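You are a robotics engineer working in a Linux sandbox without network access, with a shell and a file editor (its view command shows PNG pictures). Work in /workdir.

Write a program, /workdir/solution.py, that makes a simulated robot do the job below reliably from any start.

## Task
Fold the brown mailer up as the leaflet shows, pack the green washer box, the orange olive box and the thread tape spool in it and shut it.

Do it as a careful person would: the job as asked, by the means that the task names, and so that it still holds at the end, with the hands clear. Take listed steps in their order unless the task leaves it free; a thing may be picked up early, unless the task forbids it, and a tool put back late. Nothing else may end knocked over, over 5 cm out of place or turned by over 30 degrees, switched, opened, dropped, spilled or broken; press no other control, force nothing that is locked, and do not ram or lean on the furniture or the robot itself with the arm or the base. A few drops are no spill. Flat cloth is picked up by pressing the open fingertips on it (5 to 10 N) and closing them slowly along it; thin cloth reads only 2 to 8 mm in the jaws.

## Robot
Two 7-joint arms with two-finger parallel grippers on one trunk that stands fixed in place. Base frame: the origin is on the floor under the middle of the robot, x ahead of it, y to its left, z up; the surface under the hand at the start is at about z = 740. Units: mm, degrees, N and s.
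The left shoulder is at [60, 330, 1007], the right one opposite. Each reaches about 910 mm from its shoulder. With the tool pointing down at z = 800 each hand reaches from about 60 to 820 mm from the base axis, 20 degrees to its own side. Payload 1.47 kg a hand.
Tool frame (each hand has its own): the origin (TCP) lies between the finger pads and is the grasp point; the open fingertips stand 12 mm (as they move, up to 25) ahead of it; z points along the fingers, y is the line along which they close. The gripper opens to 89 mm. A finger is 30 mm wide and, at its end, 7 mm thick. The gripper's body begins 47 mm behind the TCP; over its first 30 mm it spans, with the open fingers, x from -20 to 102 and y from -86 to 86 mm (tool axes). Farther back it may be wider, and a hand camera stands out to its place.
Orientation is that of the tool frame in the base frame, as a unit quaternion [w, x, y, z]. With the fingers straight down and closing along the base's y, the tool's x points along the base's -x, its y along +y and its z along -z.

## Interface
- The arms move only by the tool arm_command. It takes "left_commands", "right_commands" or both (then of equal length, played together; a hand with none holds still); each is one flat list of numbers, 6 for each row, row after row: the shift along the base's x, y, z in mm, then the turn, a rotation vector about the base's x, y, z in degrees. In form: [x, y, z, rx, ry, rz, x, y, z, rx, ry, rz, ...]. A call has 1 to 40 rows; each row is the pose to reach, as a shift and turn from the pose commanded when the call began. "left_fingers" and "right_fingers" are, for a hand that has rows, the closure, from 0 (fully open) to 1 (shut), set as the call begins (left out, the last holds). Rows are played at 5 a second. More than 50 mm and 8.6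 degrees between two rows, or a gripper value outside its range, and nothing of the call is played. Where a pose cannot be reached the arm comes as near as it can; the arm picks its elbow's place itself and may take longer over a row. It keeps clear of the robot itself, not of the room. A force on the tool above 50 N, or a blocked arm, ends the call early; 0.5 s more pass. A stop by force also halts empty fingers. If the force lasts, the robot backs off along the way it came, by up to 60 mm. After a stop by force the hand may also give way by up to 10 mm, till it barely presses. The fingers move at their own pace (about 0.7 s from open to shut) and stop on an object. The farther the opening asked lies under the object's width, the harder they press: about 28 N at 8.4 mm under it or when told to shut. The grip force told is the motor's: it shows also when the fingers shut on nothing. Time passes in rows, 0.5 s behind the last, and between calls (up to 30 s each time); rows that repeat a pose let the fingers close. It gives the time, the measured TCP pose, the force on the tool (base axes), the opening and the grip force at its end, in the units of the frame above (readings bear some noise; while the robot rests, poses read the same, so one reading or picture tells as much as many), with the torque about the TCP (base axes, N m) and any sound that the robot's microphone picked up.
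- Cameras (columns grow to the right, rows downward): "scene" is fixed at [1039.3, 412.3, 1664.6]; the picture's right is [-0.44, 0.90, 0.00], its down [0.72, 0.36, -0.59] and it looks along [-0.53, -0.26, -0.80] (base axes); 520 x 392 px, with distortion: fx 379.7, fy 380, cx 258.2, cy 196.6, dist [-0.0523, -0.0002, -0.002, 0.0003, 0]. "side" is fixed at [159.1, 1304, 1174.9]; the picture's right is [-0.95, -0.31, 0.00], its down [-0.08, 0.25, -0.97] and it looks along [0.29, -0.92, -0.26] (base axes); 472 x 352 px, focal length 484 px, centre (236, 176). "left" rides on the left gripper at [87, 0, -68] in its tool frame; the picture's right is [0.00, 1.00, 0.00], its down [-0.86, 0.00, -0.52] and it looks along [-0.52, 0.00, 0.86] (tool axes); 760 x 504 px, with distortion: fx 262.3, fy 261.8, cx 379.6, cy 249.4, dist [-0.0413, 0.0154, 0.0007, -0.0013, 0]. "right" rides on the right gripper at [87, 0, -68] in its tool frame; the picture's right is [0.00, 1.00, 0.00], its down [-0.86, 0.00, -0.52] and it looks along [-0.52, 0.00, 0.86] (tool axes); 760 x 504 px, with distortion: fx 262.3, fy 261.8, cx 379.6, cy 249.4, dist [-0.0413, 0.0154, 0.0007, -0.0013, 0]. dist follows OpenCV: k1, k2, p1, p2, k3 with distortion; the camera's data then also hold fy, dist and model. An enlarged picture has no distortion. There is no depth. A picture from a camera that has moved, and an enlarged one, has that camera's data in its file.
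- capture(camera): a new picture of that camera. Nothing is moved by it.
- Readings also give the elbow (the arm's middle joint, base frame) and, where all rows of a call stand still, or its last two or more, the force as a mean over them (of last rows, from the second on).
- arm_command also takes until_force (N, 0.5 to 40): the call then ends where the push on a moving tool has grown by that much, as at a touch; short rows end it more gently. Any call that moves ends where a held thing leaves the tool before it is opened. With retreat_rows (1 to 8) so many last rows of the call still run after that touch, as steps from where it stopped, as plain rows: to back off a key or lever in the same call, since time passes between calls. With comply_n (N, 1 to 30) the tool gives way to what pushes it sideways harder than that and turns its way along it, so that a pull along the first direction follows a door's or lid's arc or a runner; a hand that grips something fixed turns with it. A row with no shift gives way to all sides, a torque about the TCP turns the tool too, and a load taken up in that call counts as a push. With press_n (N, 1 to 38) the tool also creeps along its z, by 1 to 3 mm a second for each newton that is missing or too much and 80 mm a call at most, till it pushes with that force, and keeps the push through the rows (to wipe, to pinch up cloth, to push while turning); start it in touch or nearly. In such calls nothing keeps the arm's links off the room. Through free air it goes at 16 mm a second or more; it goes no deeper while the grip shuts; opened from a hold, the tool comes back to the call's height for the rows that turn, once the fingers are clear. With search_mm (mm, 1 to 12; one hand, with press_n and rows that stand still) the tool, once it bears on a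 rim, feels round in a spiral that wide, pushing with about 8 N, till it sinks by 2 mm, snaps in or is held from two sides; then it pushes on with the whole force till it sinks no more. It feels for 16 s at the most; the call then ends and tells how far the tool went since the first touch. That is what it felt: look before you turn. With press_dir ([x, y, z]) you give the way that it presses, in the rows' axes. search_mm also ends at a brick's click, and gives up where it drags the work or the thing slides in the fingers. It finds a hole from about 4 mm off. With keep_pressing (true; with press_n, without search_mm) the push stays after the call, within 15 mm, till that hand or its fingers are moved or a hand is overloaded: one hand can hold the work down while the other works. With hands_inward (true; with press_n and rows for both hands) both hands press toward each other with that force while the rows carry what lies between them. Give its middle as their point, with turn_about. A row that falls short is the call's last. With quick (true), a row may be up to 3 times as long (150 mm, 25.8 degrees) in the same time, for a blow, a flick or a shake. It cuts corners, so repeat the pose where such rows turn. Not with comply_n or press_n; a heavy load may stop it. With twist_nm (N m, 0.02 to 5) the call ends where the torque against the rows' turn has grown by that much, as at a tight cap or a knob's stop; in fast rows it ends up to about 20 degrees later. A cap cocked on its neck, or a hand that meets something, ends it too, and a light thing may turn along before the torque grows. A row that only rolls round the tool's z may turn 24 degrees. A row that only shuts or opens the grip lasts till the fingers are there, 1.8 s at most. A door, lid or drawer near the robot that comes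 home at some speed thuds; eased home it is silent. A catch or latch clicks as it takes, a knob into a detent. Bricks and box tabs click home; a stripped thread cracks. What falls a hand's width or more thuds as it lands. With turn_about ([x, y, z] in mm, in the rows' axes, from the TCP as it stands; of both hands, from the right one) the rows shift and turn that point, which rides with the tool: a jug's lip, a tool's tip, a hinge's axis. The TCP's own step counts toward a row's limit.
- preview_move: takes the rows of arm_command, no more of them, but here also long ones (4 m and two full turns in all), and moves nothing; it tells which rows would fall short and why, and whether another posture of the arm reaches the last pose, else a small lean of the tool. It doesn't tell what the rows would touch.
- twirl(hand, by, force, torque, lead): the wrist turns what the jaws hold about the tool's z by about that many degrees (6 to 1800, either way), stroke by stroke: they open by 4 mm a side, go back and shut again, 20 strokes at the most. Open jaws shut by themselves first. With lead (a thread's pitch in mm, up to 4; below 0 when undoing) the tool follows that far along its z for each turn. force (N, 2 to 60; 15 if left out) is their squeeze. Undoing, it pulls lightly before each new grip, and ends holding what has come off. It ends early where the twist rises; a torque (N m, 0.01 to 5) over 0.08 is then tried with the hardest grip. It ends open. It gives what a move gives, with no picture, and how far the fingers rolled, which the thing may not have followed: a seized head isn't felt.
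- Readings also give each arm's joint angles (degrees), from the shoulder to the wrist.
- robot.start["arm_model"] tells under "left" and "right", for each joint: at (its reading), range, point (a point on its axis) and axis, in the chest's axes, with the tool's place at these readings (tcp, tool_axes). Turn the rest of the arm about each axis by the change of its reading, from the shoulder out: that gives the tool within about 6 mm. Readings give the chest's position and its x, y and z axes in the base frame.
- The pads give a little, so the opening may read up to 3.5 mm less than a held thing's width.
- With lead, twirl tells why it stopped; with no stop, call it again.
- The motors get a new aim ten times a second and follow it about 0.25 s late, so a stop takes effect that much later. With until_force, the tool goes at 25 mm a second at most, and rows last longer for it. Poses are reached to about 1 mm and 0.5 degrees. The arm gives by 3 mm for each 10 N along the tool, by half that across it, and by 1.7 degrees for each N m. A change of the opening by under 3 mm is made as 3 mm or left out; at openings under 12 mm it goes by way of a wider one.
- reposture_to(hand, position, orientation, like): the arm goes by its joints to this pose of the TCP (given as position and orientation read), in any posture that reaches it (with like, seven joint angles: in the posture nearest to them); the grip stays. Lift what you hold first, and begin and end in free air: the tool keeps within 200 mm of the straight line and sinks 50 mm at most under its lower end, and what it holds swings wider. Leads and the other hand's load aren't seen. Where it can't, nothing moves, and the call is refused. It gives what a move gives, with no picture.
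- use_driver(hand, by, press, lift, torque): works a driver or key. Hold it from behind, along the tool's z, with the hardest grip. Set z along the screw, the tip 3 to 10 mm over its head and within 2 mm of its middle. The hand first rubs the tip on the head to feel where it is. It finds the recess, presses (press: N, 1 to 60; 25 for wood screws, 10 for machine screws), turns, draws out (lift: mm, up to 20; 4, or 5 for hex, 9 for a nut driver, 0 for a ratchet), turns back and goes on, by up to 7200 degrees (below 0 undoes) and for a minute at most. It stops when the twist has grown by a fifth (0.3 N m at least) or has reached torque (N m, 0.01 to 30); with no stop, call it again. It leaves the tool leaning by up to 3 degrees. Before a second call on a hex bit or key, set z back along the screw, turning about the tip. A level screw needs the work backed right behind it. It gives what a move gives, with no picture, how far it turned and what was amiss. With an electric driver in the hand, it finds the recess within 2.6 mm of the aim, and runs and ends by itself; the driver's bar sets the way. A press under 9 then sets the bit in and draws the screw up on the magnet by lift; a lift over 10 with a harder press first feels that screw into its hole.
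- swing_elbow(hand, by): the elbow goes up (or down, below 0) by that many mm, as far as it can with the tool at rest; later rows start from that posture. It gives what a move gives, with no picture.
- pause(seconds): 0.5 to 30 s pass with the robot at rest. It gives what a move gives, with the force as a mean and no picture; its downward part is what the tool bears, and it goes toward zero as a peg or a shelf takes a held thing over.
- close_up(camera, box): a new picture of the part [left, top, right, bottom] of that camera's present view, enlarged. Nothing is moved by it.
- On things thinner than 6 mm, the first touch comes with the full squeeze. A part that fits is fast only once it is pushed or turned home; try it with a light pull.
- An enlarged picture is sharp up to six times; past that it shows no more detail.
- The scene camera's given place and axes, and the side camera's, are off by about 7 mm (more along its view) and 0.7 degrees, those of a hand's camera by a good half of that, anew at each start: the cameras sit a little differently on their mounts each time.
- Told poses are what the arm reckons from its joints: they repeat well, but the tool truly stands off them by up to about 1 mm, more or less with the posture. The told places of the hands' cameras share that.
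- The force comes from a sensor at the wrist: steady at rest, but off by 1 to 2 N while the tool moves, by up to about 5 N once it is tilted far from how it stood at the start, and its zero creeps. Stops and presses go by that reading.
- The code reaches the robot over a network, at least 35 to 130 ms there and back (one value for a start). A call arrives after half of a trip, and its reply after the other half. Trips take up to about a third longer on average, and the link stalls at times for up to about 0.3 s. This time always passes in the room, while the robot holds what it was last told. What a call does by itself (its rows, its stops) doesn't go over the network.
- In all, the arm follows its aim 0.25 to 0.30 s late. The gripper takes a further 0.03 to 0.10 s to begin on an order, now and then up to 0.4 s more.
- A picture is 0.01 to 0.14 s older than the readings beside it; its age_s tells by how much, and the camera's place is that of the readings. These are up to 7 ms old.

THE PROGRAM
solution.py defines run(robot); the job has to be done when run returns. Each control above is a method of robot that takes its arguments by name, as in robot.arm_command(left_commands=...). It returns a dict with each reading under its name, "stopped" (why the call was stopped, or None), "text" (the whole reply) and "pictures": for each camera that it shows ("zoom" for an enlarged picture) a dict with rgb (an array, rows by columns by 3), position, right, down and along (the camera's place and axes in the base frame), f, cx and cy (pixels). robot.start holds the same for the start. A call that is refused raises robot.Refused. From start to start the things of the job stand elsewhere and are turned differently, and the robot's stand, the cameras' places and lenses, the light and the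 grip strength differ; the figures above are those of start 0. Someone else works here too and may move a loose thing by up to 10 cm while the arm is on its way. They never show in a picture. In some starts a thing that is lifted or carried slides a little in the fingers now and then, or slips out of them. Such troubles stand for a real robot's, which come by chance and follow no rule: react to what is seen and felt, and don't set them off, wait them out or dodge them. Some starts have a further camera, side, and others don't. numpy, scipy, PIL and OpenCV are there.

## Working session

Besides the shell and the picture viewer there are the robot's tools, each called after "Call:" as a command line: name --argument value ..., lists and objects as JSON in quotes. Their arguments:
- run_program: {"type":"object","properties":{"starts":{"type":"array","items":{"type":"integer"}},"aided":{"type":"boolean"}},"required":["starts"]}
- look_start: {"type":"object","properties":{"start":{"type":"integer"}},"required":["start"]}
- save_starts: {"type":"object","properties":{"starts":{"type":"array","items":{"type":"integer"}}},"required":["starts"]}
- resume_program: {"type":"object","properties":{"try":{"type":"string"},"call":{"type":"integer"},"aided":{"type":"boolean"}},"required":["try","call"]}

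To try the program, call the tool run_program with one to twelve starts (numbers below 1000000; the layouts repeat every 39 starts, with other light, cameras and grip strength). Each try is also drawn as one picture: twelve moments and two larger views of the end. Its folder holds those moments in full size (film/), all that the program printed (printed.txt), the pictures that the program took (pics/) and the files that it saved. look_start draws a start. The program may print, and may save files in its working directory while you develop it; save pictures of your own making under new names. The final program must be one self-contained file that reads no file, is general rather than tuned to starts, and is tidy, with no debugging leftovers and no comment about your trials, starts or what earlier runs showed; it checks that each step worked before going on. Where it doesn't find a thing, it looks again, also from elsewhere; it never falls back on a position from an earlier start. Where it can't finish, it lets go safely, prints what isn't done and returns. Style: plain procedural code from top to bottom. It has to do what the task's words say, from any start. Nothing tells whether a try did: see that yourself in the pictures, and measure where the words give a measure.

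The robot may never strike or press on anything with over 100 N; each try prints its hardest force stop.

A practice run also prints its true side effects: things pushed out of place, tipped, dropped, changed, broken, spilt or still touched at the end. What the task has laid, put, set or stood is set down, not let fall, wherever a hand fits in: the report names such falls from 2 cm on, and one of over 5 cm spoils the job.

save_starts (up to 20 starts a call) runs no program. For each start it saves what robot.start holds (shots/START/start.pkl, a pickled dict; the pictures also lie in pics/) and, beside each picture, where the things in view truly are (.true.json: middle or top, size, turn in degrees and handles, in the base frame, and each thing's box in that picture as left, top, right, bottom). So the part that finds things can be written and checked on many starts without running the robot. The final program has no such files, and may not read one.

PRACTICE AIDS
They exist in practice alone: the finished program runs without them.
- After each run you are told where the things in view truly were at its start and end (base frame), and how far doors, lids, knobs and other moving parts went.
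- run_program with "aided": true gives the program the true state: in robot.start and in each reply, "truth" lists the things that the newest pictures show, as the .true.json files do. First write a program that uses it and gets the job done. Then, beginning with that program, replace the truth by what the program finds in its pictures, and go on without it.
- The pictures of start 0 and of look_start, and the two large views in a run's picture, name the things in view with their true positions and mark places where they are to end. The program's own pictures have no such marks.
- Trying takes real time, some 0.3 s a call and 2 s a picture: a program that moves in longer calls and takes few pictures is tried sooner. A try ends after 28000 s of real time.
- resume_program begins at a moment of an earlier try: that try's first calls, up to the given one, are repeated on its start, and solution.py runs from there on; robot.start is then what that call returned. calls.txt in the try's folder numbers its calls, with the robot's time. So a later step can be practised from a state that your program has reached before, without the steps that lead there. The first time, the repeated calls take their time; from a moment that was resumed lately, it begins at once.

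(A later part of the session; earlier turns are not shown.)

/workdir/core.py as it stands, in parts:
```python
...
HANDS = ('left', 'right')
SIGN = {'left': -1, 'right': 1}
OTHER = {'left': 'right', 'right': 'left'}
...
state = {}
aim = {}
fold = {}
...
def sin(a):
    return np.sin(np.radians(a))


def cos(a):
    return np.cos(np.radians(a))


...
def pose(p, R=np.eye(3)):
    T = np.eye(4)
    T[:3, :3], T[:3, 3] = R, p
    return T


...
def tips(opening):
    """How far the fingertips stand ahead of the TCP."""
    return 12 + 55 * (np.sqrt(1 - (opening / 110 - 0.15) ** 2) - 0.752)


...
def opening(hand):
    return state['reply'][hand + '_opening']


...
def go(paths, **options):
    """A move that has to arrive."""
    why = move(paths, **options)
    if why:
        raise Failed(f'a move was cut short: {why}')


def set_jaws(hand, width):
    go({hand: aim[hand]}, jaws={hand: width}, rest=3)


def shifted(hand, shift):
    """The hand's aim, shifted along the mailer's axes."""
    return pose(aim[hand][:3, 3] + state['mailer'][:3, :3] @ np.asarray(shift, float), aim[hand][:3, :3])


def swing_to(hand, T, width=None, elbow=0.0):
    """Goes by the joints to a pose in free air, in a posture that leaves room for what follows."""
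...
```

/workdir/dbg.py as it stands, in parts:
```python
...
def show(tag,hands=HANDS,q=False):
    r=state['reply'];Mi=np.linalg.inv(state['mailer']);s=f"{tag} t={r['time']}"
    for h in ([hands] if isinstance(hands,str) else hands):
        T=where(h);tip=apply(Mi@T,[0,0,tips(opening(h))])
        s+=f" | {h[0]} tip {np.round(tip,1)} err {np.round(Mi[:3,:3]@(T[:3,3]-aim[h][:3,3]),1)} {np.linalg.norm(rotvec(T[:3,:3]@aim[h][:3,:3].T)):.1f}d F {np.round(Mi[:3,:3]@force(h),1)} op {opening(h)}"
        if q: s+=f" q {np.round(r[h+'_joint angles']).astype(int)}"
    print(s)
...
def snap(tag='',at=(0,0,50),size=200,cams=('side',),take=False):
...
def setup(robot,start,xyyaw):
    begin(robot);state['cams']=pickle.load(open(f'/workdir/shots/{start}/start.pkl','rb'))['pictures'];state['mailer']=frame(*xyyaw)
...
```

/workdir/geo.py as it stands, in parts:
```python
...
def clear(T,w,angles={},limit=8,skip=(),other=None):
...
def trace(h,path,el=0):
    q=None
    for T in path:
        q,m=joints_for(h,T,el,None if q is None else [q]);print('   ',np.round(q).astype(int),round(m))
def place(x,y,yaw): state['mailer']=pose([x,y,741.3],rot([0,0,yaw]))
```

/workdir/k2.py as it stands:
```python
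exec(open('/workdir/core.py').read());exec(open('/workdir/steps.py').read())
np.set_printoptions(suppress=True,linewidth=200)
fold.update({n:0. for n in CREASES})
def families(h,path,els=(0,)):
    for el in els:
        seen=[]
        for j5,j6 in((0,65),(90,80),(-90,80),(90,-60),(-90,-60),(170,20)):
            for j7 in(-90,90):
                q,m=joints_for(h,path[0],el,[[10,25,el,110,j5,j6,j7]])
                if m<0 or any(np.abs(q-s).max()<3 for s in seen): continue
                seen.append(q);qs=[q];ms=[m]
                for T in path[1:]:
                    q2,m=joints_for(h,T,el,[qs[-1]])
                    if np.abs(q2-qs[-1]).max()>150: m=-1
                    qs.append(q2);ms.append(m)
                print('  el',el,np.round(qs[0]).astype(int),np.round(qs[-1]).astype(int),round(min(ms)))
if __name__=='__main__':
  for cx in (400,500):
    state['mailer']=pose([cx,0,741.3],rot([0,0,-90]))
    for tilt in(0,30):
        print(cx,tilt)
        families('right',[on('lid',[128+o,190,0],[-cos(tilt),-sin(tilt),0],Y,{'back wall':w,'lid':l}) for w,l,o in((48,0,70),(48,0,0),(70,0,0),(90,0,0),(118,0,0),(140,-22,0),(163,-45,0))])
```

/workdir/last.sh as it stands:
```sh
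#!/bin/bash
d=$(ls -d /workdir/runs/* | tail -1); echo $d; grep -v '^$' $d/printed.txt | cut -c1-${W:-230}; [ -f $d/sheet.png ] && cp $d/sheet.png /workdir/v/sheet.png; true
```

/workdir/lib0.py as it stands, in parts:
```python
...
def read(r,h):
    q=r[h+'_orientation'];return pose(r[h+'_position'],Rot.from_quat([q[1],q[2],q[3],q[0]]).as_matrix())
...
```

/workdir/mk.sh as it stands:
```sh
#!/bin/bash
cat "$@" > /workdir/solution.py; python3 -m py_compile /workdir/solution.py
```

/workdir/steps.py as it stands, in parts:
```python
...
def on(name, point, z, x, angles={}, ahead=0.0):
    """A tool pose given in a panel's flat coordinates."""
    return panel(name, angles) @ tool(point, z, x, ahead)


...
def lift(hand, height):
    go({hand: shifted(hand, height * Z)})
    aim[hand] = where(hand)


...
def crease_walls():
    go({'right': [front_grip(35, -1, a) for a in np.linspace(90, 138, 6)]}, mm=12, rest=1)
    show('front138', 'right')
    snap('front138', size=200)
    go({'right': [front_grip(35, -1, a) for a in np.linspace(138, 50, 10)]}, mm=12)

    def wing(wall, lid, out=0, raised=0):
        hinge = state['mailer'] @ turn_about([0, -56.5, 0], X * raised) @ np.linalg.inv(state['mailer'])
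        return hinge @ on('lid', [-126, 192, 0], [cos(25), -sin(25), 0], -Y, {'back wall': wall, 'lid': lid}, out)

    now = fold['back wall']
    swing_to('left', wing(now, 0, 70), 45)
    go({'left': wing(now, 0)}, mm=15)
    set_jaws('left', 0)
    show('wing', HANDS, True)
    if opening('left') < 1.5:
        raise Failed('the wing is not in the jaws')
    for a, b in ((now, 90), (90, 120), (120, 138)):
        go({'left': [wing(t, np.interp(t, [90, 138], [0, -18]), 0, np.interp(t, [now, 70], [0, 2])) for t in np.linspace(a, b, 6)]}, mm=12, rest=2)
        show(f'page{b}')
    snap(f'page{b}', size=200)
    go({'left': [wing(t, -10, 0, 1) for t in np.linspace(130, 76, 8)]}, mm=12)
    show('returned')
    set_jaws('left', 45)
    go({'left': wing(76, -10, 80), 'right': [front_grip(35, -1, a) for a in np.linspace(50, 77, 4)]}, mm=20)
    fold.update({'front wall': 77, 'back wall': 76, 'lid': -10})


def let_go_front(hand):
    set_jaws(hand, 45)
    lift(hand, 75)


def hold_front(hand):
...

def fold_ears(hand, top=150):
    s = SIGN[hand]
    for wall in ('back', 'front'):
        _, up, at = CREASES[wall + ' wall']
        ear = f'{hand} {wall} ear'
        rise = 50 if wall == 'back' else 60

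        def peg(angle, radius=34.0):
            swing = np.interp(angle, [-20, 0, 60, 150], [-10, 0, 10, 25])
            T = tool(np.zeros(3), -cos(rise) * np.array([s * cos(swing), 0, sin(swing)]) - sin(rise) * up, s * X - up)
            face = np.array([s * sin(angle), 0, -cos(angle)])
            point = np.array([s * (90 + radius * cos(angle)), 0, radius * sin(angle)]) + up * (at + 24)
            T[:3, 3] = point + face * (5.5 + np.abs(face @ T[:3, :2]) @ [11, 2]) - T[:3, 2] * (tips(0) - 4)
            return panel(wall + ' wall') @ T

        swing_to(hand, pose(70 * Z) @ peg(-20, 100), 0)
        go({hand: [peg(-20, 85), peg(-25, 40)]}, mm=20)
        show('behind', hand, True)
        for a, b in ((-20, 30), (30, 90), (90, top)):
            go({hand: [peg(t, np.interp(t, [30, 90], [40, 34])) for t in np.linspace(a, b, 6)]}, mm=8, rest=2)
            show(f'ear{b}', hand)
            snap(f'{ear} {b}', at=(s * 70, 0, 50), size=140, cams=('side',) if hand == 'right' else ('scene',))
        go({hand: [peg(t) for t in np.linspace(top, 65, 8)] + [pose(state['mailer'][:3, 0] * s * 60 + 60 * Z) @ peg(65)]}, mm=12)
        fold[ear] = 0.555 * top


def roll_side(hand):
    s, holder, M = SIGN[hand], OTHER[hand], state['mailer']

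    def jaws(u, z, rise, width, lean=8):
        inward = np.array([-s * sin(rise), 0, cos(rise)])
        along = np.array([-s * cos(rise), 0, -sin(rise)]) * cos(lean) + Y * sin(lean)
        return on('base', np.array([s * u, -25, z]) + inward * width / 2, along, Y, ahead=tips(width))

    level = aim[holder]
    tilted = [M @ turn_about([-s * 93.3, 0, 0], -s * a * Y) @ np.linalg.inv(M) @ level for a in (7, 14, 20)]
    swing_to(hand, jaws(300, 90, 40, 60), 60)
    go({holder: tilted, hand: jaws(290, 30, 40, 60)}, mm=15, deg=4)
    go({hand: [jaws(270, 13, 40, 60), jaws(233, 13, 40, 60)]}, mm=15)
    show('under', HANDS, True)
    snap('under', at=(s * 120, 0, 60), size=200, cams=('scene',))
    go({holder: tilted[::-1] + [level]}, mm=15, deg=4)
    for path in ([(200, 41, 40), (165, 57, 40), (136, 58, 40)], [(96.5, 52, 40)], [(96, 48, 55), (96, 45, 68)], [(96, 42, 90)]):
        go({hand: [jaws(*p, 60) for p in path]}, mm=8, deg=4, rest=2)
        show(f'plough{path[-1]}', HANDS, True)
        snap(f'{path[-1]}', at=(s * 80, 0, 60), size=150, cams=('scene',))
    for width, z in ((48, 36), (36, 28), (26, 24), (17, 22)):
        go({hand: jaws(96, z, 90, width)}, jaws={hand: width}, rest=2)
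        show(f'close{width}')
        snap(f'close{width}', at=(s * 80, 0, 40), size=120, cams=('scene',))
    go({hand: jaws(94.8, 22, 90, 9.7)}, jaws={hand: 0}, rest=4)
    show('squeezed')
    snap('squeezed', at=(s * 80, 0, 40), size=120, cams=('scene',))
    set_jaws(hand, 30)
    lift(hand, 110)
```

View /workdir/v/t.png

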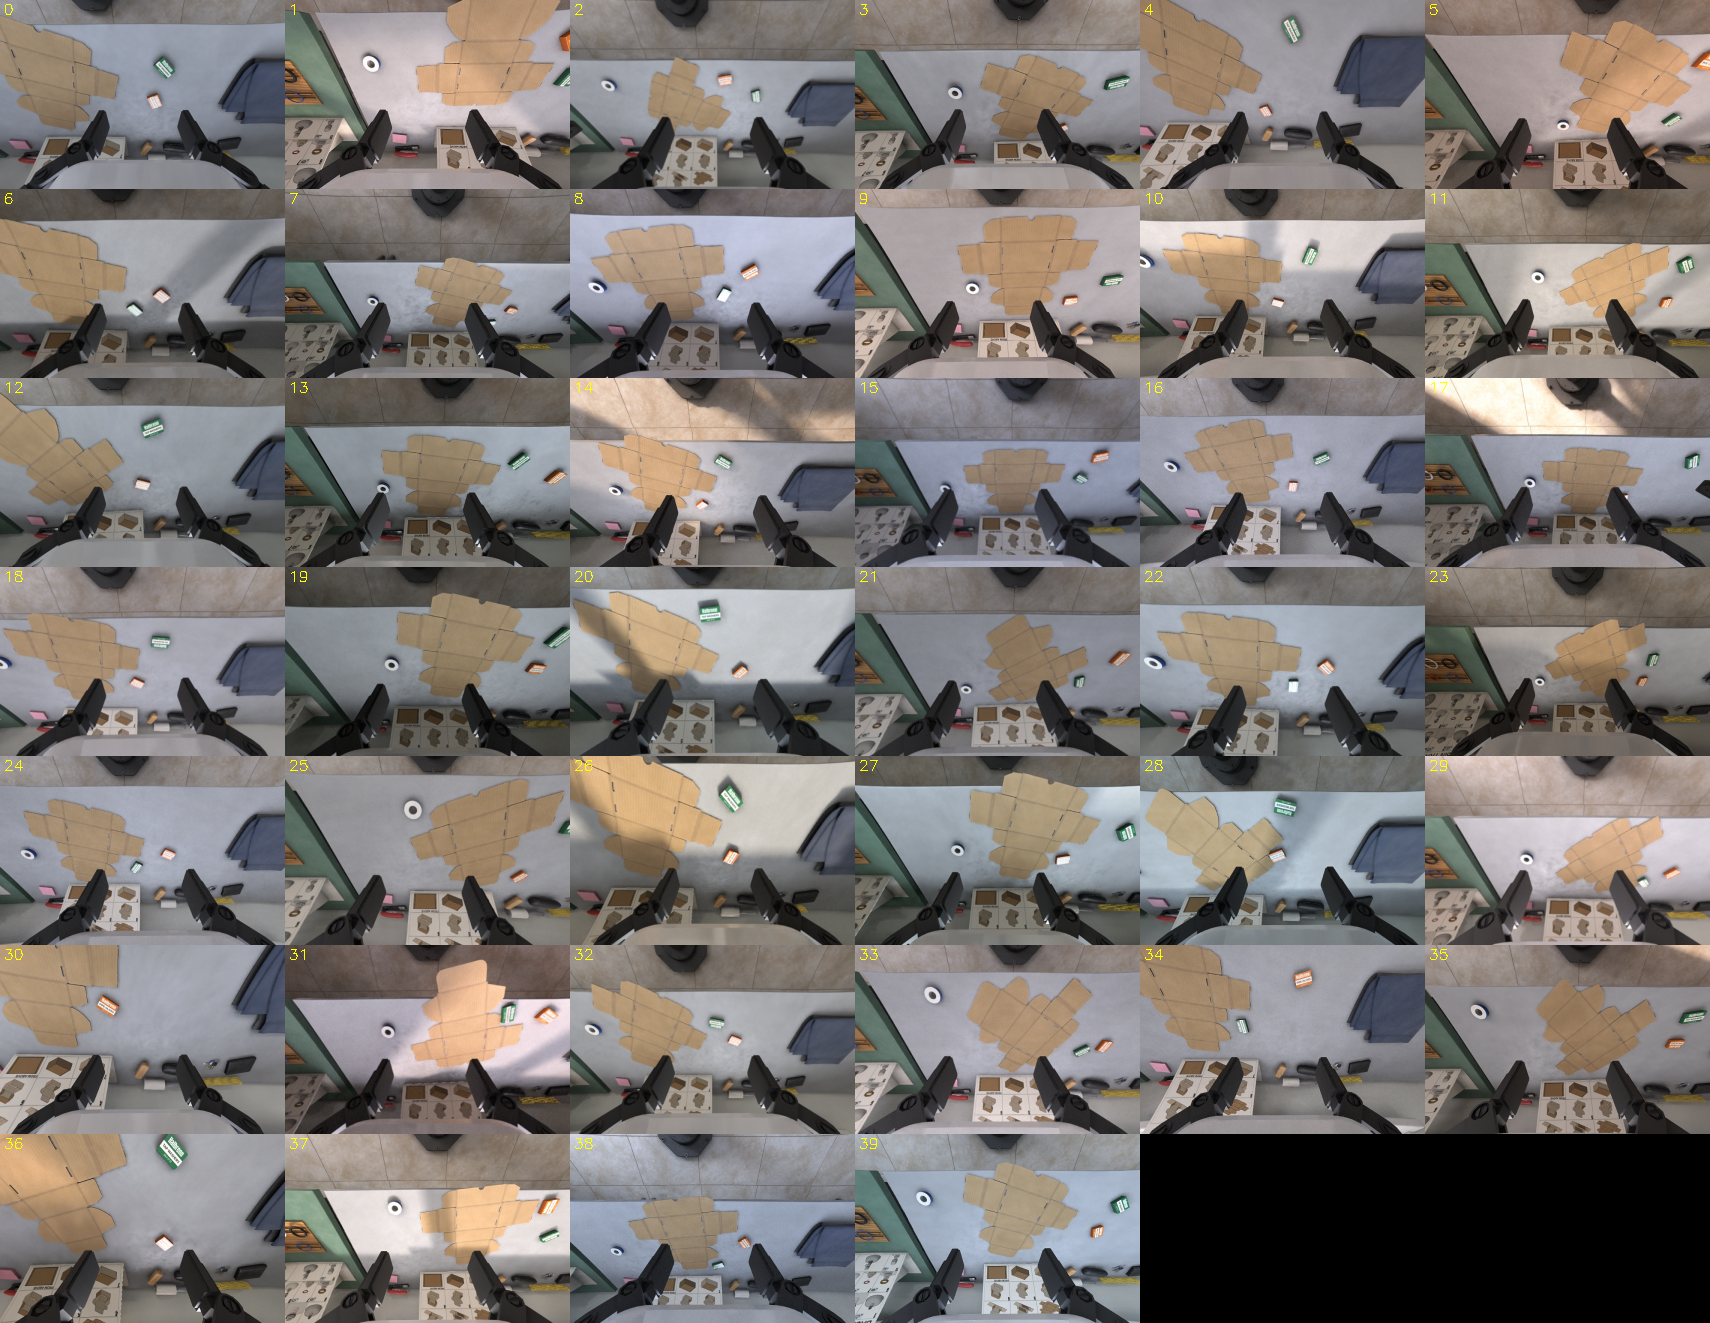

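```bash
cd /workdir && python3 - <<'E'
s=open('steps.py').read()
s=s.replace("((now, 90), (90, 120), (120, 138)):","((now, 90), (90, 120), (120, 148)):").replace("np.interp(t, [90, 138], [0, -18])","np.interp(t, [100, 148], [0, -20])")
s=s.replace("""wing(t, -10, 0, 1) for t in np.linspace(130, 76, 8)""","""wing(t, -6, 0, 1) for t in np.linspace(135, 76, 8)""").replace("wing(76, -10, 80)","wing(76, -6, 80)").replace("'back wall': 76, 'lid': -10","'back wall': 74, 'lid': -6")
s=s.replace("""    show('returned')
    set_jaws('left', 45)
""","""    show('returned')
    snap('returned', size=200)
    set_jaws('left', 45)
    snap('released', size=200)
""")
s=s.replace("""        for a, b in ((-20, 30), (30, 90), (90, top)):
            go({hand: [peg(t, np.interp(t, [30, 90], [40, 34])) for t in np.linspace(a, b, 6)]}, mm=8, rest=2)
            show(f'ear{b}', hand)
            snap(f'{ear} {b}', at=(s * 70, 0, 50), size=140, cams=('side',) if hand == 'right' else ('scene',))
""","""        top = 152 if wall == 'front' else 160
        go({hand: [peg(t, np.interp(t, [30, 90], [40, 34])) for t in np.linspace(-20, top, 16)]}, mm=10, rest=2)
        show('ear', hand)
        if hand == 'right':
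            snap(ear, at=(s * 70, 0, 50), size=140)
""").replace("def fold_ears(hand, top=150):","def fold_ears(hand):")
i=s.index('def roll_side')
s=s[:i]+'''def pinch_ears(hand):
    s = SIGN[hand]

    def pads(y, z, tilt, out=0):
        return on('base', [s * 90.5, y, z], [0, sin(tilt), -cos(tilt)], -Y, ahead=tips(0) - 19 + out)

    swing_to(hand, pads(4, 34, 30, 90), 40)
    go({hand: pads(4, 34, 30)}, mm=15)
    snap('straddle', at=(s * 90, 0, 40), size=120)
    set_jaws(hand, 0)
    show('pinched', HANDS, True)
    snap('pinched', at=(s * 90, 0, 40), size=120)
    go({hand: pads(-2, 23, 0)}, mm=3, deg=4, rest=2)
    show('upright', HANDS, True)
    snap('upright', at=(s * 90, 0, 40), size=120)
    fold.update({'back wall': 90, f'{hand} back ear': 90, f'{hand} front ear': 90})


def roll_side(hand):
    s, holder, M = SIGN[hand], OTHER[hand], state['mailer']
    cam = ('scene',) if hand == 'left' else ('side',)

    def jaws(u, z, rise, width, lean=12):
        inward = np.array([-s * sin(rise), 0, cos(rise)])
        along = np.array([-s * cos(rise), 0, -sin(rise)]) * cos(lean) + Y * sin(lean)
        return on('base', np.array([s * u, -22, z]) + inward * width / 2, along, Y, ahead=tips(width))

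    level = aim[holder]
    swing_to(hand, jaws(310, 90, 40, 60), 60)
    go({holder: pose(125 * Z) @ level, hand: jaws(310, 30, 40, 60)}, mm=15)
    go({hand: [jaws(290, 14, 40, 60), jaws(240, 14, 40, 60)]}, mm=15)
    show('under', HANDS, True)
    snap('under', at=(s * 120, 0, 90), size=200, cams=cam)
    go({holder: level}, mm=15)
    for path in ([(200, 41, 40), (165, 57, 40), (136, 58, 40), (96.5, 52, 40)], [(96, 48, 55), (96, 45, 68), (96, 42, 90)]):
        go({hand: [jaws(*p, 60) for p in path]}, mm=8, deg=4, rest=2)
        show(f'plough{path[-1]}', HANDS, True)
        snap(f'{path[-1]}', at=(s * 80, 0, 60), size=150, cams=cam)
    for width, z in ((46, 38), (32, 32), (20, 30)):
        go({hand: jaws(96, z, 90, width)}, jaws={hand: width}, rest=2)
        show(f'close{width}')
        snap(f'close{width}', at=(s * 80, 0, 40), size=120, cams=cam)
    go({hand: jaws(94.8, 28, 90, 9.7)}, jaws={hand: 0}, rest=4)
    show('squeezed')
    snap('squeezed', at=(s * 80, 0, 40), size=120, cams=cam)
'''
open('steps.py','w').write(s)
E
cat > e6.py <<'E'
def exp(robot):
    setup(robot,16,(419.5,0,-88.7));fold.update({'front wall':90,'back wall':36})
    crease_walls()
    let_go_front('right')
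    snap('creased',size=200)
    hold_front('right')
    fold_ears('left')
    snap('left ears',size=200)
    let_go_front('right');go({'right':shifted('right',[150,0,30])})
    hold_front('left')
    fold_ears('right')
    snap('ears',size=200)
    pinch_ears('right')
    let_go_front('left')
    roll_side('left')
    set_jaws('right',30);lift('right',110)
    snap('free',size=150,cams=('side','scene'))
    if opening('left')<13:
        roll_side('right')
    for h in HANDS: set_jaws(h,30)
    go({h:shifted(h,[SIGN[h]*0,-20,120]) for h in HANDS})
    snap('rolled',size=150,cams=('side','scene'))
E
./mk.sh core.py steps.py dbg.py e6.py
cat > k3.py <<'E'
exec(open('/workdir/geo.py').read())
place(420,0,-90)
fold.update({'front wall':90,'back wall':90,'lid':-6,'left back ear':80,'left front ear':82,'right back ear':90,'right front ear':90})
s=-1
def jaws(u, z, rise, width, lean=12):
        inward = np.array([-s * sin(rise), 0, cos(rise)])
        along = np.array([-s * cos(rise), 0, -sin(rise)]) * cos(lean) + Y * sin(lean)
        return on('base', np.array([s * u, -22, z]) + inward * width / 2, along, Y, ahead=tips(width))
H=(on('base', [90.5, -2, 23], -Z, -Y, ahead=tips(0) - 19),3)
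side=['left outer wall','left wall top','left inner wall']
P=[(310,90,40,60),(290,14,40,60),(240,14,40,60),(200,41,40,60),(136,58,40,60),(96.5,52,40,60),(96,48,55,60),(96,45,68,60),(96,42,90,60),(96,32,90,32),(94.8,28,90,10)]
trace('left',[jaws(*p) for p in P])
for p in P: print(p,clear(jaws(*p),p[3],skip=side,other=H))
# under the lifted box
state['mailer']=pose(125*Z)@state['mailer'];Ms=state['mailer'].copy();state['mailer']=pose(-125*Z)@Ms;T=[jaws(u,14,40,60) for u in(290,265,240)];state['mailer']=Ms
for t in T: print(clear(t,60,limit=25))
E
python3 k3.py
```

```text
    [-25  -8   0 153  59  64 -61] 28
    [-19   6   0 153  71  55 -74] 28
    [ -9   4   0 156  80  52 -74] 25
    [  0  -3   0 158  84  49 -67] 23
    [ 14  -5   0 157  93  43 -63] 24
    [ 22  -2   0 154 102  39 -65] 27
    [ 35  -2   0 151  93  20 -49] 30
    [ 42   0   0 152  61   9 -15] 29
    [ 39   5   0 145 -21  22  58] 36
    [ 38   4   0 147 -22  20  57] 34
    [ 36   4   0 149 -22  19  57] 32
(310, 90, 40, 60) 
(290, 14, 40, 60) finger-|table:8
(240, 14, 40, 60) finger-|table:8
(200, 41, 40, 60) 
(136, 58, 40, 60) 
(96.5, 52, 40, 60) finger-|left front ear:0 camera|left lid wing:2
(96, 48, 55, 60) finger-|left front ear:0 camera|left lid wing:0
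(96, 45, 68, 60) finger-|left front ear:0 camera|left lid wing:0
(96, 42, 90, 60) camera|lid:0 finger-|left front ear:0 camera|left lid wing:1
(96, 32, 90, 32) camera|lid:0 finger-|left front ear:0 camera|left lid wing:0
(94.8, 28, 90, 10) camera|lid:0 finger+|left front ear:5 knuckle+|left front ear:7 finger-|left front ear:0 knuckle-|left front ear:4 camera|left lid wing:0
finger-|table:8
knuckle+|left inner wall:15 finger-|table:8
finger+|left inner wall:20 knuckle+|left inner wall:0 body|left inner wall:11 finger-|table:8
```

```bash
cd /workdir && python3 - <<'E'
s=open('steps.py').read()
s=s.replace("lean=12):","lean=15):").replace("[s * u, -22, z]","[s * u, -27, z]")
s=s.replace("pose(125 * Z) @ level","pose(112 * Z) @ level").replace("jaws(240, 14, 40, 60)]}","jaws(262, 14, 40, 60)]}")
s=s.replace("    go({holder: level}, mm=15)\n","    go({holder: [pose(80 * Z) @ level, level], hand: [aim[hand], jaws(236, 15, 40, 60)]}, mm=12)\n")
open('steps.py','w').write(s)
E
./mk.sh core.py steps.py dbg.py e6.py
```

```text
(no output)
```

Call:
resume_program --try "020_start16" --call 45 --aided true

```text
start 16: the program ran to its end; ended at 324 s after 111 calls; force stops 0; side effects: none; picture: runs/023_start16/film.png
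truly, at the start (base frame, mm): brown mailer middle [484.0, 11.0, 741.0], turned -81.0 degrees; green washer box middle [501.0, 378.0, 748.0], turned 117.0 degrees; brown mailer inside top [488.0, 11.0, 743.0], turned -81.0 degrees; orange olive box middle [654.0, 259.0, 748.0], turned 175.0 degrees; thread tape spool middle [534.0, -312.0, 748.0], turned 70.0 degrees; brown mailer right front ear middle [414.0, -118.0, 741.0], turned to -0.0 degrees (shut 90.0, open 0.0); brown mailer front wall middle [394.0, -4.0, 741.0], turned to 0.0 degrees (shut 90.0, open 0.0); brown mailer right outer wall middle [505.0, -116.0, 741.0], turned to -0.0 degrees (shut 90.0, open 0.0); brown mailer left inner wall middle [451.0, 211.0, 741.0], turned to 0.0 degrees (shut 90.0, open 0.0); brown mailer left wall top middle [457.0, 174.0, 741.0], turned to 0.0 degrees (shut 90.0, open 0.0); brown mailer right wall top middle [511.0, -153.0, 741.0], turned to 0.0 degrees (shut 90.0, open 0.0); brown mailer left outer wall middle [463.0, 137.0, 741.0], turned to -0.0 degrees (shut 90.0, open 0.0); brown mailer left front ear middle [376.0, 109.0, 741.0], turned to -0.0 degrees (shut 90.0, open 0.0); brown mailer right inner wall middle [517.0, -190.0, 741.0], turned to 0.0 degrees (shut 90.0, open 0.0); brown mailer left back ear middle [553.0, 139.0, 741.0], turned to 0.0 degrees (shut 90.0, open 0.0); brown mailer right back ear middle [591.0, -88.0, 741.0], turned to 0.0 degrees (shut 90.0, open 0.0)
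truly, at the end (base frame, mm): brown mailer middle [293.0, 6.0, 795.0], turned -97.0 degrees; green washer box middle [501.0, 378.0, 748.0], turned 117.0 degrees; brown mailer inside top [296.0, 6.0, 792.0], turned -97.0 degrees; orange olive box middle [654.0, 259.0, 748.0], turned 175.0 degrees; thread tape spool middle [534.0, -310.0, 748.0], turned 70.0 degrees; brown mailer left front ear middle [330.0, 97.0, 847.0], turned to 79.7 degrees (shut 90.0, open 0.0); brown mailer right front ear middle [307.0, -89.0, 846.0], turned to 84.1 degrees (shut 90.0, open 0.0); brown mailer right inner wall middle [351.0, -106.0, 817.0], turned to 65.0 degrees (shut 90.0, open 0.0); brown mailer left inner wall middle [376.0, 101.0, 817.0], turned to 69.4 degrees (shut 90.0, open 0.0); brown mailer left wall top middle [365.0, 135.0, 812.0], turned to 37.2 degrees (shut 90.0, open 0.0); brown mailer front wall middle [306.0, 4.0, 868.0], turned to 74.0 degrees (shut 90.0, open 0.0); brown mailer right wall top middle [332.0, -135.0, 812.0], turned to 40.4 degrees (shut 90.0, open 0.0); brown mailer left outer wall middle [333.0, 117.0, 803.0], turned to 51.5 degrees (shut 90.0, open 0.0); brown mailer right outer wall middle [305.0, -111.0, 803.0], turned to 52.0 degrees (shut 90.0, open 0.0); brown mailer left back ear middle [354.0, 95.0, 766.0], turned to 77.2 degrees (shut 90.0, open 0.0); brown mailer right back ear middle [331.0, -92.0, 767.0], turned to 83.7 degrees (shut 90.0, open 0.0)
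truly, parts that move: brown mailer right front ear turns from 90 (shut) to 0 (open) degrees: -0 at the start, -3 to 155.2 on the way, 84.1 at the end; brown mailer front wall turns from 90 (shut) to 0 (open) degrees: 0 at the start, 0 to 137.7 on the way, 74 at the end; brown mailer right outer wall turns from 90 (shut) to 0 (open) degrees: -0 at the start, -0 to 90.4 on the way, 52 at the end; brown mailer left inner wall turns from 90 (shut) to 0 (open) degrees: 0 at the start, 0 to 116.4 on the way, 69.4 at the end; brown mailer left wall top turns from 90 (shut) to 0 (open) degrees: 0 at the start, -0.1 to 69.7 on the way, 37.2 at the end; brown mailer right wall top turns from 90 (shut) to 0 (open) degrees: 0 at the start, -0.1 to 72.2 on the way, 40.4 at the end; brown mailer left outer wall turns from 90 (shut) to 0 (open) degrees: -0 at the start, -0 to 90.4 on the way, 51.5 at the end; brown mailer left front ear turns from 90 (shut) to 0 (open) degrees: -0 at the start, -3 to 151.8 on the way, 79.7 at the end
```

```bash
cd /workdir && ./last.sh
```

```text
/workdir/runs/023_start16
front138 t=90.2 | r tip [ 34.3 -30.9  23.4] err [-0.7 -0.3  0.2] 0.1d F [-0.1 -0.2  3. ] op 3.1
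front138   ANG bawa=37 frwa=138 Lfrea=-3 Rfrea=-3 ([419.0, 0.0, 742.0], -89.0, 0)
wing t=102.8 | l tip [-103.   156.9   73.8] err [ 0.1 -0.5  0.4] 0.2d F [ 0.3  0.2 -0.3] op 2.9 q [-4 53  2 85 63 93 96] | r tip [ 34.3 -79.8  26.8] err [-0.7 -0.9  0.1] 0.1d F [ 0.6 -0.9  4.9] op 2.9 q [ 67   4  -9 151 -91  32  5
page90 t=107.1 | l tip [-103.7   52.2  128.7] err [-0.6 -0.   0. ] 0.3d F [-0.7  2.2  0.8] op 2.9 | r tip [ 34.3 -79.9  26.6] err [-0.6 -1.   0. ] 0.3d F [ 0.9 -1.1  5. ] op 2.9
page120 t=109.8 | l tip [-103.7   -1.2  114. ] err [-0.6  1.2  0.4] 0.5d F [-0.5  3.2  0.9] op 3.1 | r tip [ 34.6 -80.5  26.7] err [-0.3 -1.5  0.1] 0.5d F [ 1.1 -1.7  5.3] op 3.1
page148 t=112.0 | l tip [-103.5  -37.4   86.3] err [-0.3  1.4  4.8] 1.7d F [-1.4  0.9 11.8] op 3.6 | r tip [ 34.6 -80.9  26.7] err [-0.3 -2.   0.1] 0.3d F [ 1.1 -2.5  5.6] op 3.1
page148   ANG frwa=50 Lbaea=-5 li=-7 ([417.0, 0.0, 741.0], -88.0, 0)
returned t=116.2 | l tip [-103.6   90.4  121.3] err [-0.5  0.2 -0.8] 0.2d F [ 0.   1.  -0.6] op 3.1 | r tip [ 34.6 -80.6  26.6] err [-0.4 -1.6  0. ] 0.2d F [ 0.4 -2.   4.9] op 2.9
returned   ANG bawa=75 frwa=50 li=-4 ([418.0, 0.0, 742.0], -89.0, 0)
released   ANG bawa=68 frwa=50 ([418.0, 0.0, 742.0], -89.0, 0)
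creased   ANG bawa=65 frwa=72 ([419.0, 0.0, 741.0], -88.0, 0)
hold t=135.4 | r tip [ 41.9 -57.2  35.5] err [-0.1 -0.8  0.7] 0.3d F [ 0.1 -0.2  1.2] op 2.9 q [ 42   7   1 140  -1  33 133]
behind t=140.8 | l tip [-119.3   86.6   13. ] err [-0.2 -1.   0.1] 0.3d F [ 0.1  0.2 -0.6] op 0.0 q [  3  34   4 111  47  62  69]
ear t=145.4 | l tip [-59.5  42.5  26.3] err [-0.2 -0.1  0.6] 0.1d F [-2.2 -0.3  0.7] op 0.0
behind t=154.4 | l tip [-119.3  -83.6   20.4] err [ 0.3 -0.5 -0.1] 0.3d F [ 0.2 -0.1 -0.2] op 0.0 q [ 33  -5   1 162  87  21  45]
ear t=158.9 | l tip [-63.6 -30.7  20.7] err [ 0.3 -0.2  0.2] 0.3d F [-1.1  0.6  0. ] op 0.0
left ears   ANG bawa=57 frwa=90 Lbaea=77 Lfrea=80 ([419.0, -2.0, 742.0], -89.0, 0)
hold t=175.8 | l tip [-42.  -56.7  35.1] err [ 0.  -0.3  0.3] 0.2d F [-0.2 -0.1  1.2] op 2.9 q [ 31   7  13 140  -3  33 137]
behind t=181.9 | r tip [118.9  87.8  12.5] err [-0.3  0.4 -0.4] 0.3d F [1.1 1.  0.4] op 0.0 q [  4  36   3 107  45  65  69]
ear t=186.5 | r tip [59.5 42.6 25.9] err [0.3 0.  0.1] 0.4d F [ 2.  -0.   1.2] op 0.0
right back ear   ANG bawa=71 frwa=90 Lbaea=77 Lfrea=79 Rbaea=155 Rliwi=91 ([422.0, 1.0, 743.0], -88.0, 1)
behind t=196.4 | r tip [119.3 -83.3  20.4] err [-0.2 -0.2 -0.2] 0.2d F [0.3 0.4 0.3] op 0.0 q [ 29  -4   2 161  82  23  45]
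ear t=200.8 | r tip [ 64.4 -30.4  20.7] err [0.5 0.2 0.2] 0.1d F [0.6 1.1 0.1] op 0.0
right front ear   ANG bawa=67 frwa=90 Lbaea=77 Lfrea=79 Rbaea=105 Rfrea=155 Rliwi=47 ([420.0, -3.0, 743.0], -89.0, 1)
ears   ANG bawa=65 frwa=90 Lbaea=77 Lfrea=79 Rbaea=84 Rfrea=84 ([420.0, -3.0, 743.0], -89.0, 1)
straddle   ANG bawa=65 frwa=90 Lbaea=77 Lfrea=79 Rbaea=84 Rfrea=83 Rliwi=47 ([421.0, -1.0, 741.0], -88.0, 0)
pinched t=216.7 | l tip [-42.2 -56.4  34.7] err [ 0.   0.1 -0.1] 0.6d F [-0.3  1.5 -0.5] op 3.1 q [ 31   8  13 139  -3  34 138] | r tip [90.2 13.7 17.9] err [-0.2  0.3  0.6] 0.5d F [ 0.3 -2.5  4.4] op 2.9 q [ 31  10   1 144 -91  1
pinched   ANG bawa=65 frwa=90 Lbaea=77 Lfrea=79 Rbaea=90 Rfrea=91 Rliwi=47 ([421.0, -1.0, 742.0], -88.0, 0)
upright t=220.4 | l tip [-42.7 -57.5  34.8] err [-0.7 -0.8  0. ] 0.4d F [-2.2 -2.3  0.9] op 2.9 q [ 31   7  13 139  -3  34 137] | r tip [90.7  4.9 10. ] err [0.2 6.4 6.2] 1.2d F [1.7 4.9 9.8] op 3.1 q [  13   14   20  136  -11   3
upright   ANG bawa=78 frwa=91 Lbaea=77 Lfrea=79 Rbaea=91 Rfrea=91 Rliwi=40 ([418.0, -2.0, 742.0], -89.0, 0)
under t=234.9 | l tip [-242.3  -27.1   36.7] err [ 0.5 -0.1 -0.2] 0.3d F [-0.1  0.2 -0.3] op 60.0 q [-17   2   4 159  82  52 -78] | r tip [ 90.7  -2.1 115.5] err [ 0.3 -0.1 -0.3] 0.1d F [ 0.1  0.1 -0.3] op 3.1 q [  11   -1   23  1
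under   ANG bawa=79 frwa=91 Rbaea=90 Rfrea=90 Rliwi=36 ([411.0, -1.0, 848.0], -89.0, 1)
plough(96.5, 52, 40) t=244.1 | l tip [-77.6 -26.8  76.9] err [-0.2  0.3  1.7] 0.3d F [-3.   1.1  2.3] op 61.2 q [  2  -5  23 157 112  38 -68] | r tip [89.5 -1.1  8.6] err [-0.9  0.8  4.8] 0.4d F [ 1.7 -3.  12.5] op 3.1 q [  12   1
(96.5, 52, 40)   ANG bawa=80 Lbaea=90 Lfrea=90 Linwa=11 Lliwi=150 Louwa=90 Lwato=37 Rbaea=92 Rfrea=92 ([411.0, -2.0, 741.0], -88.0, 0)
plough(96, 42, 90) t=249.3 | l tip [-65.4 -27.5  43.1] err [ 0.5 -0.4  0.8] 0.1d F [-1.  -0.5  2.7] op 61.6 q [ 10   4  30 147 -34  21  72] | r tip [89.5 -1.   8.2] err [-0.9  0.9  4.4] 0.4d F [ 1.3 -2.2 11.4] op 3.1 q [  12   14 
(96, 42, 90)   ANG frwa=91 Lbaea=92 Lfrea=90 Linwa=58 Lliwi=135 Louwa=90 Lwato=68 Rbaea=92 Rfrea=92 ([410.0, -2.0, 741.0], -87.0, 0)
close46 t=252.2 | l tip [-72.8 -27.5  38.3] err [ 0.1 -0.5  0.2] 0.3d F [1.5 0.1 1. ] op 46.4 | r tip [89.6 -0.8  8.1] err [-0.9  1.1  4.3] 0.3d F [ 1.3 -1.9 11.4] op 3.1
close46   ANG bawa=81 frwa=91 Lbaea=92 Lfrea=90 Linwa=67 Louwa=90 Lwato=70 Rbaea=92 Rfrea=92 ([411.0, -2.0, 741.0], -88.0, 0)
   !! ['stopped in row 3 (left hand): the held thing left the tool; the commanded pose is now the measured one']
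close32 t=256.2 | l tip [-79.5 -26.9  32.5] err [ 0.4 -0.   0.6] 0.3d F [0.6 0.2 1.8] op 31.2 | r tip [89.9 -1.   8.2] err [-0.6  0.9  4.4] 0.2d F [ 0.7 -1.2  1.8] op 3.1
close32   ANG bawa=80 frwa=91 Lbaea=89 Lfrea=90 Linwa=84 Louwa=89 Lwato=69 Rbaea=91 Rfrea=91 ([412.0, -1.0, 742.0], -88.0, 0)
close20 t=258.9 | l tip [-85.5 -26.9  30.5] err [0.5 0.1 0.5] 0.2d F [ 1.  -0.1  2. ] op 19.6 | r tip [89.6 -0.9  8.2] err [-0.9  1.   4.4] 0.3d F [ 0.4 -0.3  0.5] op 3.1
close20   ANG bawa=80 frwa=91 Lbaea=89 Lfrea=90 Linwa=99 Louwa=89 Lwato=68 Rbaea=90 Rfrea=90 ([413.0, 0.0, 741.0], -89.0, 0)
squeezed t=262.4 | l tip [-89.5 -27.5  29.2] err [ 0.5 -0.6  1.1] 0.3d F [-0.  -0.6  3.2] op 9.2 | r tip [89.8 -0.7  7.9] err [-0.7  1.2  4.1] 0.3d F [1.1 0.2 0.2] op 3.1
squeezed   ANG bawa=81 frwa=91 Lbaea=90 Lfrea=90 Linwa=112 Louwa=90 Lwato=68 Rbaea=90 Rfrea=90 ([413.0, -1.0, 741.0], -89.0, 0)
free   ANG frwa=91 Lbaea=90 Lfrea=90 Linwa=114 Lliwi=101 Louwa=90 Lwato=66 li=-3 Rbaea=84 Rfrea=84 Rliwi=36 ([412.0, 0.0, 741.0], -89.0, 0)
under t=279.6 | l tip [-90.  -26.6 139.5] err [ 0.1  0.3 -0.6] 0.2d F [ 0.1 -0.2 -0.6] op 9.2 q [ 15 -16  25 147  -5  37  45] | r tip [242.4 -27.1  36.3] err [-0.3 -0.1 -0.7] 0.1d F [-0.2  0.3  0.5] op 60.0 q [-17   5   3 156  79 
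under   ANG bawa=82 frwa=91 Lbaea=90 Lfrea=90 Linwa=115 Lliwi=99 Louwa=90 Lwato=65 ([413.0, 0.0, 851.0], -89.0, 0)
plough(96.5, 52, 40) t=289.5 | l tip [-90.5 -26.8  29.1] err [-0.5  0.2  1. ] 0.6d F [-2.9 -0.1  4.9] op 9.2 q [  8   3  28 150 -36  18  70] | r tip [ 78.3 -25.4  77.3] err [0.8 1.6 1.9] 0.4d F [3.4 2.5 5.1] op 62.4 q [  1  -3  21
(96.5, 52, 40)   ANG frwa=90 Lbaea=90 Lfrea=90 Linwa=115 Louwa=90 Lwato=65 Rbaea=90 Rfrea=90 Rinwa=12 Rouwa=90 Rwato=30 ([413.0, 0.0, 741.0], -89.0, 0)
plough(96, 42, 90) t=295.6 | l tip [-90.6 -26.9  29.1] err [-0.6  0.1  1. ] 0.6d F [-2.8 -0.5  5. ] op 9.2 q [  8   3  28 150 -36  18  70] | r tip [ 65.9 -27.1  44.1] err [-0.1 -0.   1.6] 0.3d F [ 3.6 -0.4  5.3] op 62.4 q [ 13   4
(96, 42, 90)   ANG frwa=90 Lbaea=90 Lfrea=90 Linwa=115 Louwa=90 Lwato=64 Rbaea=90 Rfrea=90 Rinwa=48 Rouwa=90 Rwato=71 ([412.0, 1.0, 741.0], -89.0, 0)
   !! ['stopped in row 3 (right hand): the held thing left the tool; the commanded pose is now the measured one']
close46 t=300.5 | l tip [-90.4 -26.9  29.2] err [-0.4  0.1  1.1] 0.2d F [ 0.3  0.1 -0.5] op 9.2 | r tip [ 72.1 -26.5  38.3] err [-0.9  0.4  0.5] 0.2d F [-0.7 -0.3  2.3] op 44.4
close46   ANG frwa=90 Lbaea=90 Lfrea=90 Linwa=116 Louwa=90 Lwato=64 Rbaea=90 Rfrea=90 Rinwa=64 Rouwa=90 Rwato=71 ([413.0, 1.0, 742.0], -89.0, 0)
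close32 t=304.3 | l tip [-90.2 -26.9  29.2] err [-0.2  0.   1.1] 0.2d F [ 0.3 -0.1 -0.3] op 9.2 | r tip [ 79.5 -27.1  32.2] err [-0.4 -0.1  0.3] 0.2d F [-0.8 -0.4  2.4] op 31.6
close32   ANG frwa=90 Lbaea=90 Lfrea=90 Linwa=116 Louwa=90 Lwato=64 Rbaea=90 Rfrea=90 Rinwa=81 Rouwa=90 Rwato=72 ([413.0, 0.0, 742.0], -89.0, 0)
close20 t=308.5 | l tip [-90.  -26.9  29.2] err [-0.   0.   1.1] 0.2d F [ 0.9  0.1 -0.3] op 9.2 | r tip [ 85.6 -26.8  30.4] err [-0.3  0.2  0.4] 0.1d F [-1.1 -0.1  1.8] op 19.6
close20   ANG frwa=90 Lbaea=90 Lfrea=90 Linwa=116 Louwa=90 Lwato=64 Rbaea=89 Rfrea=90 Rinwa=96 Rouwa=89 Rwato=71 ([413.0, 0.0, 742.0], -89.0, 0)
squeezed t=313.4 | l tip [-90.5 -26.9  29.3] err [-0.4  0.1  1.2] 0.2d F [-1.7  0.3  0.1] op 9.2 | r tip [ 89.2 -26.8  29.7] err [-0.7  0.2  1.6] 0.2d F [-0.  -1.4  5.7] op 9.2
squeezed   ANG frwa=89 Lbaea=90 Lfrea=90 Linwa=116 Louwa=90 Lwato=63 Rbaea=90 Rfrea=90 Rinwa=112 Rouwa=90 Rwato=68 ([413.0, 1.0, 742.0], -89.0, 0)
rolled   ANG frwa=74 Lbaea=77 Lfrea=80 Linwa=69 Louwa=52 Lwato=37 Rbaea=84 Rfrea=84 Rinwa=65 Rouwa=52 Rwato=40 ([293.0, 6.0, 795.0], -97.0, 73)
```

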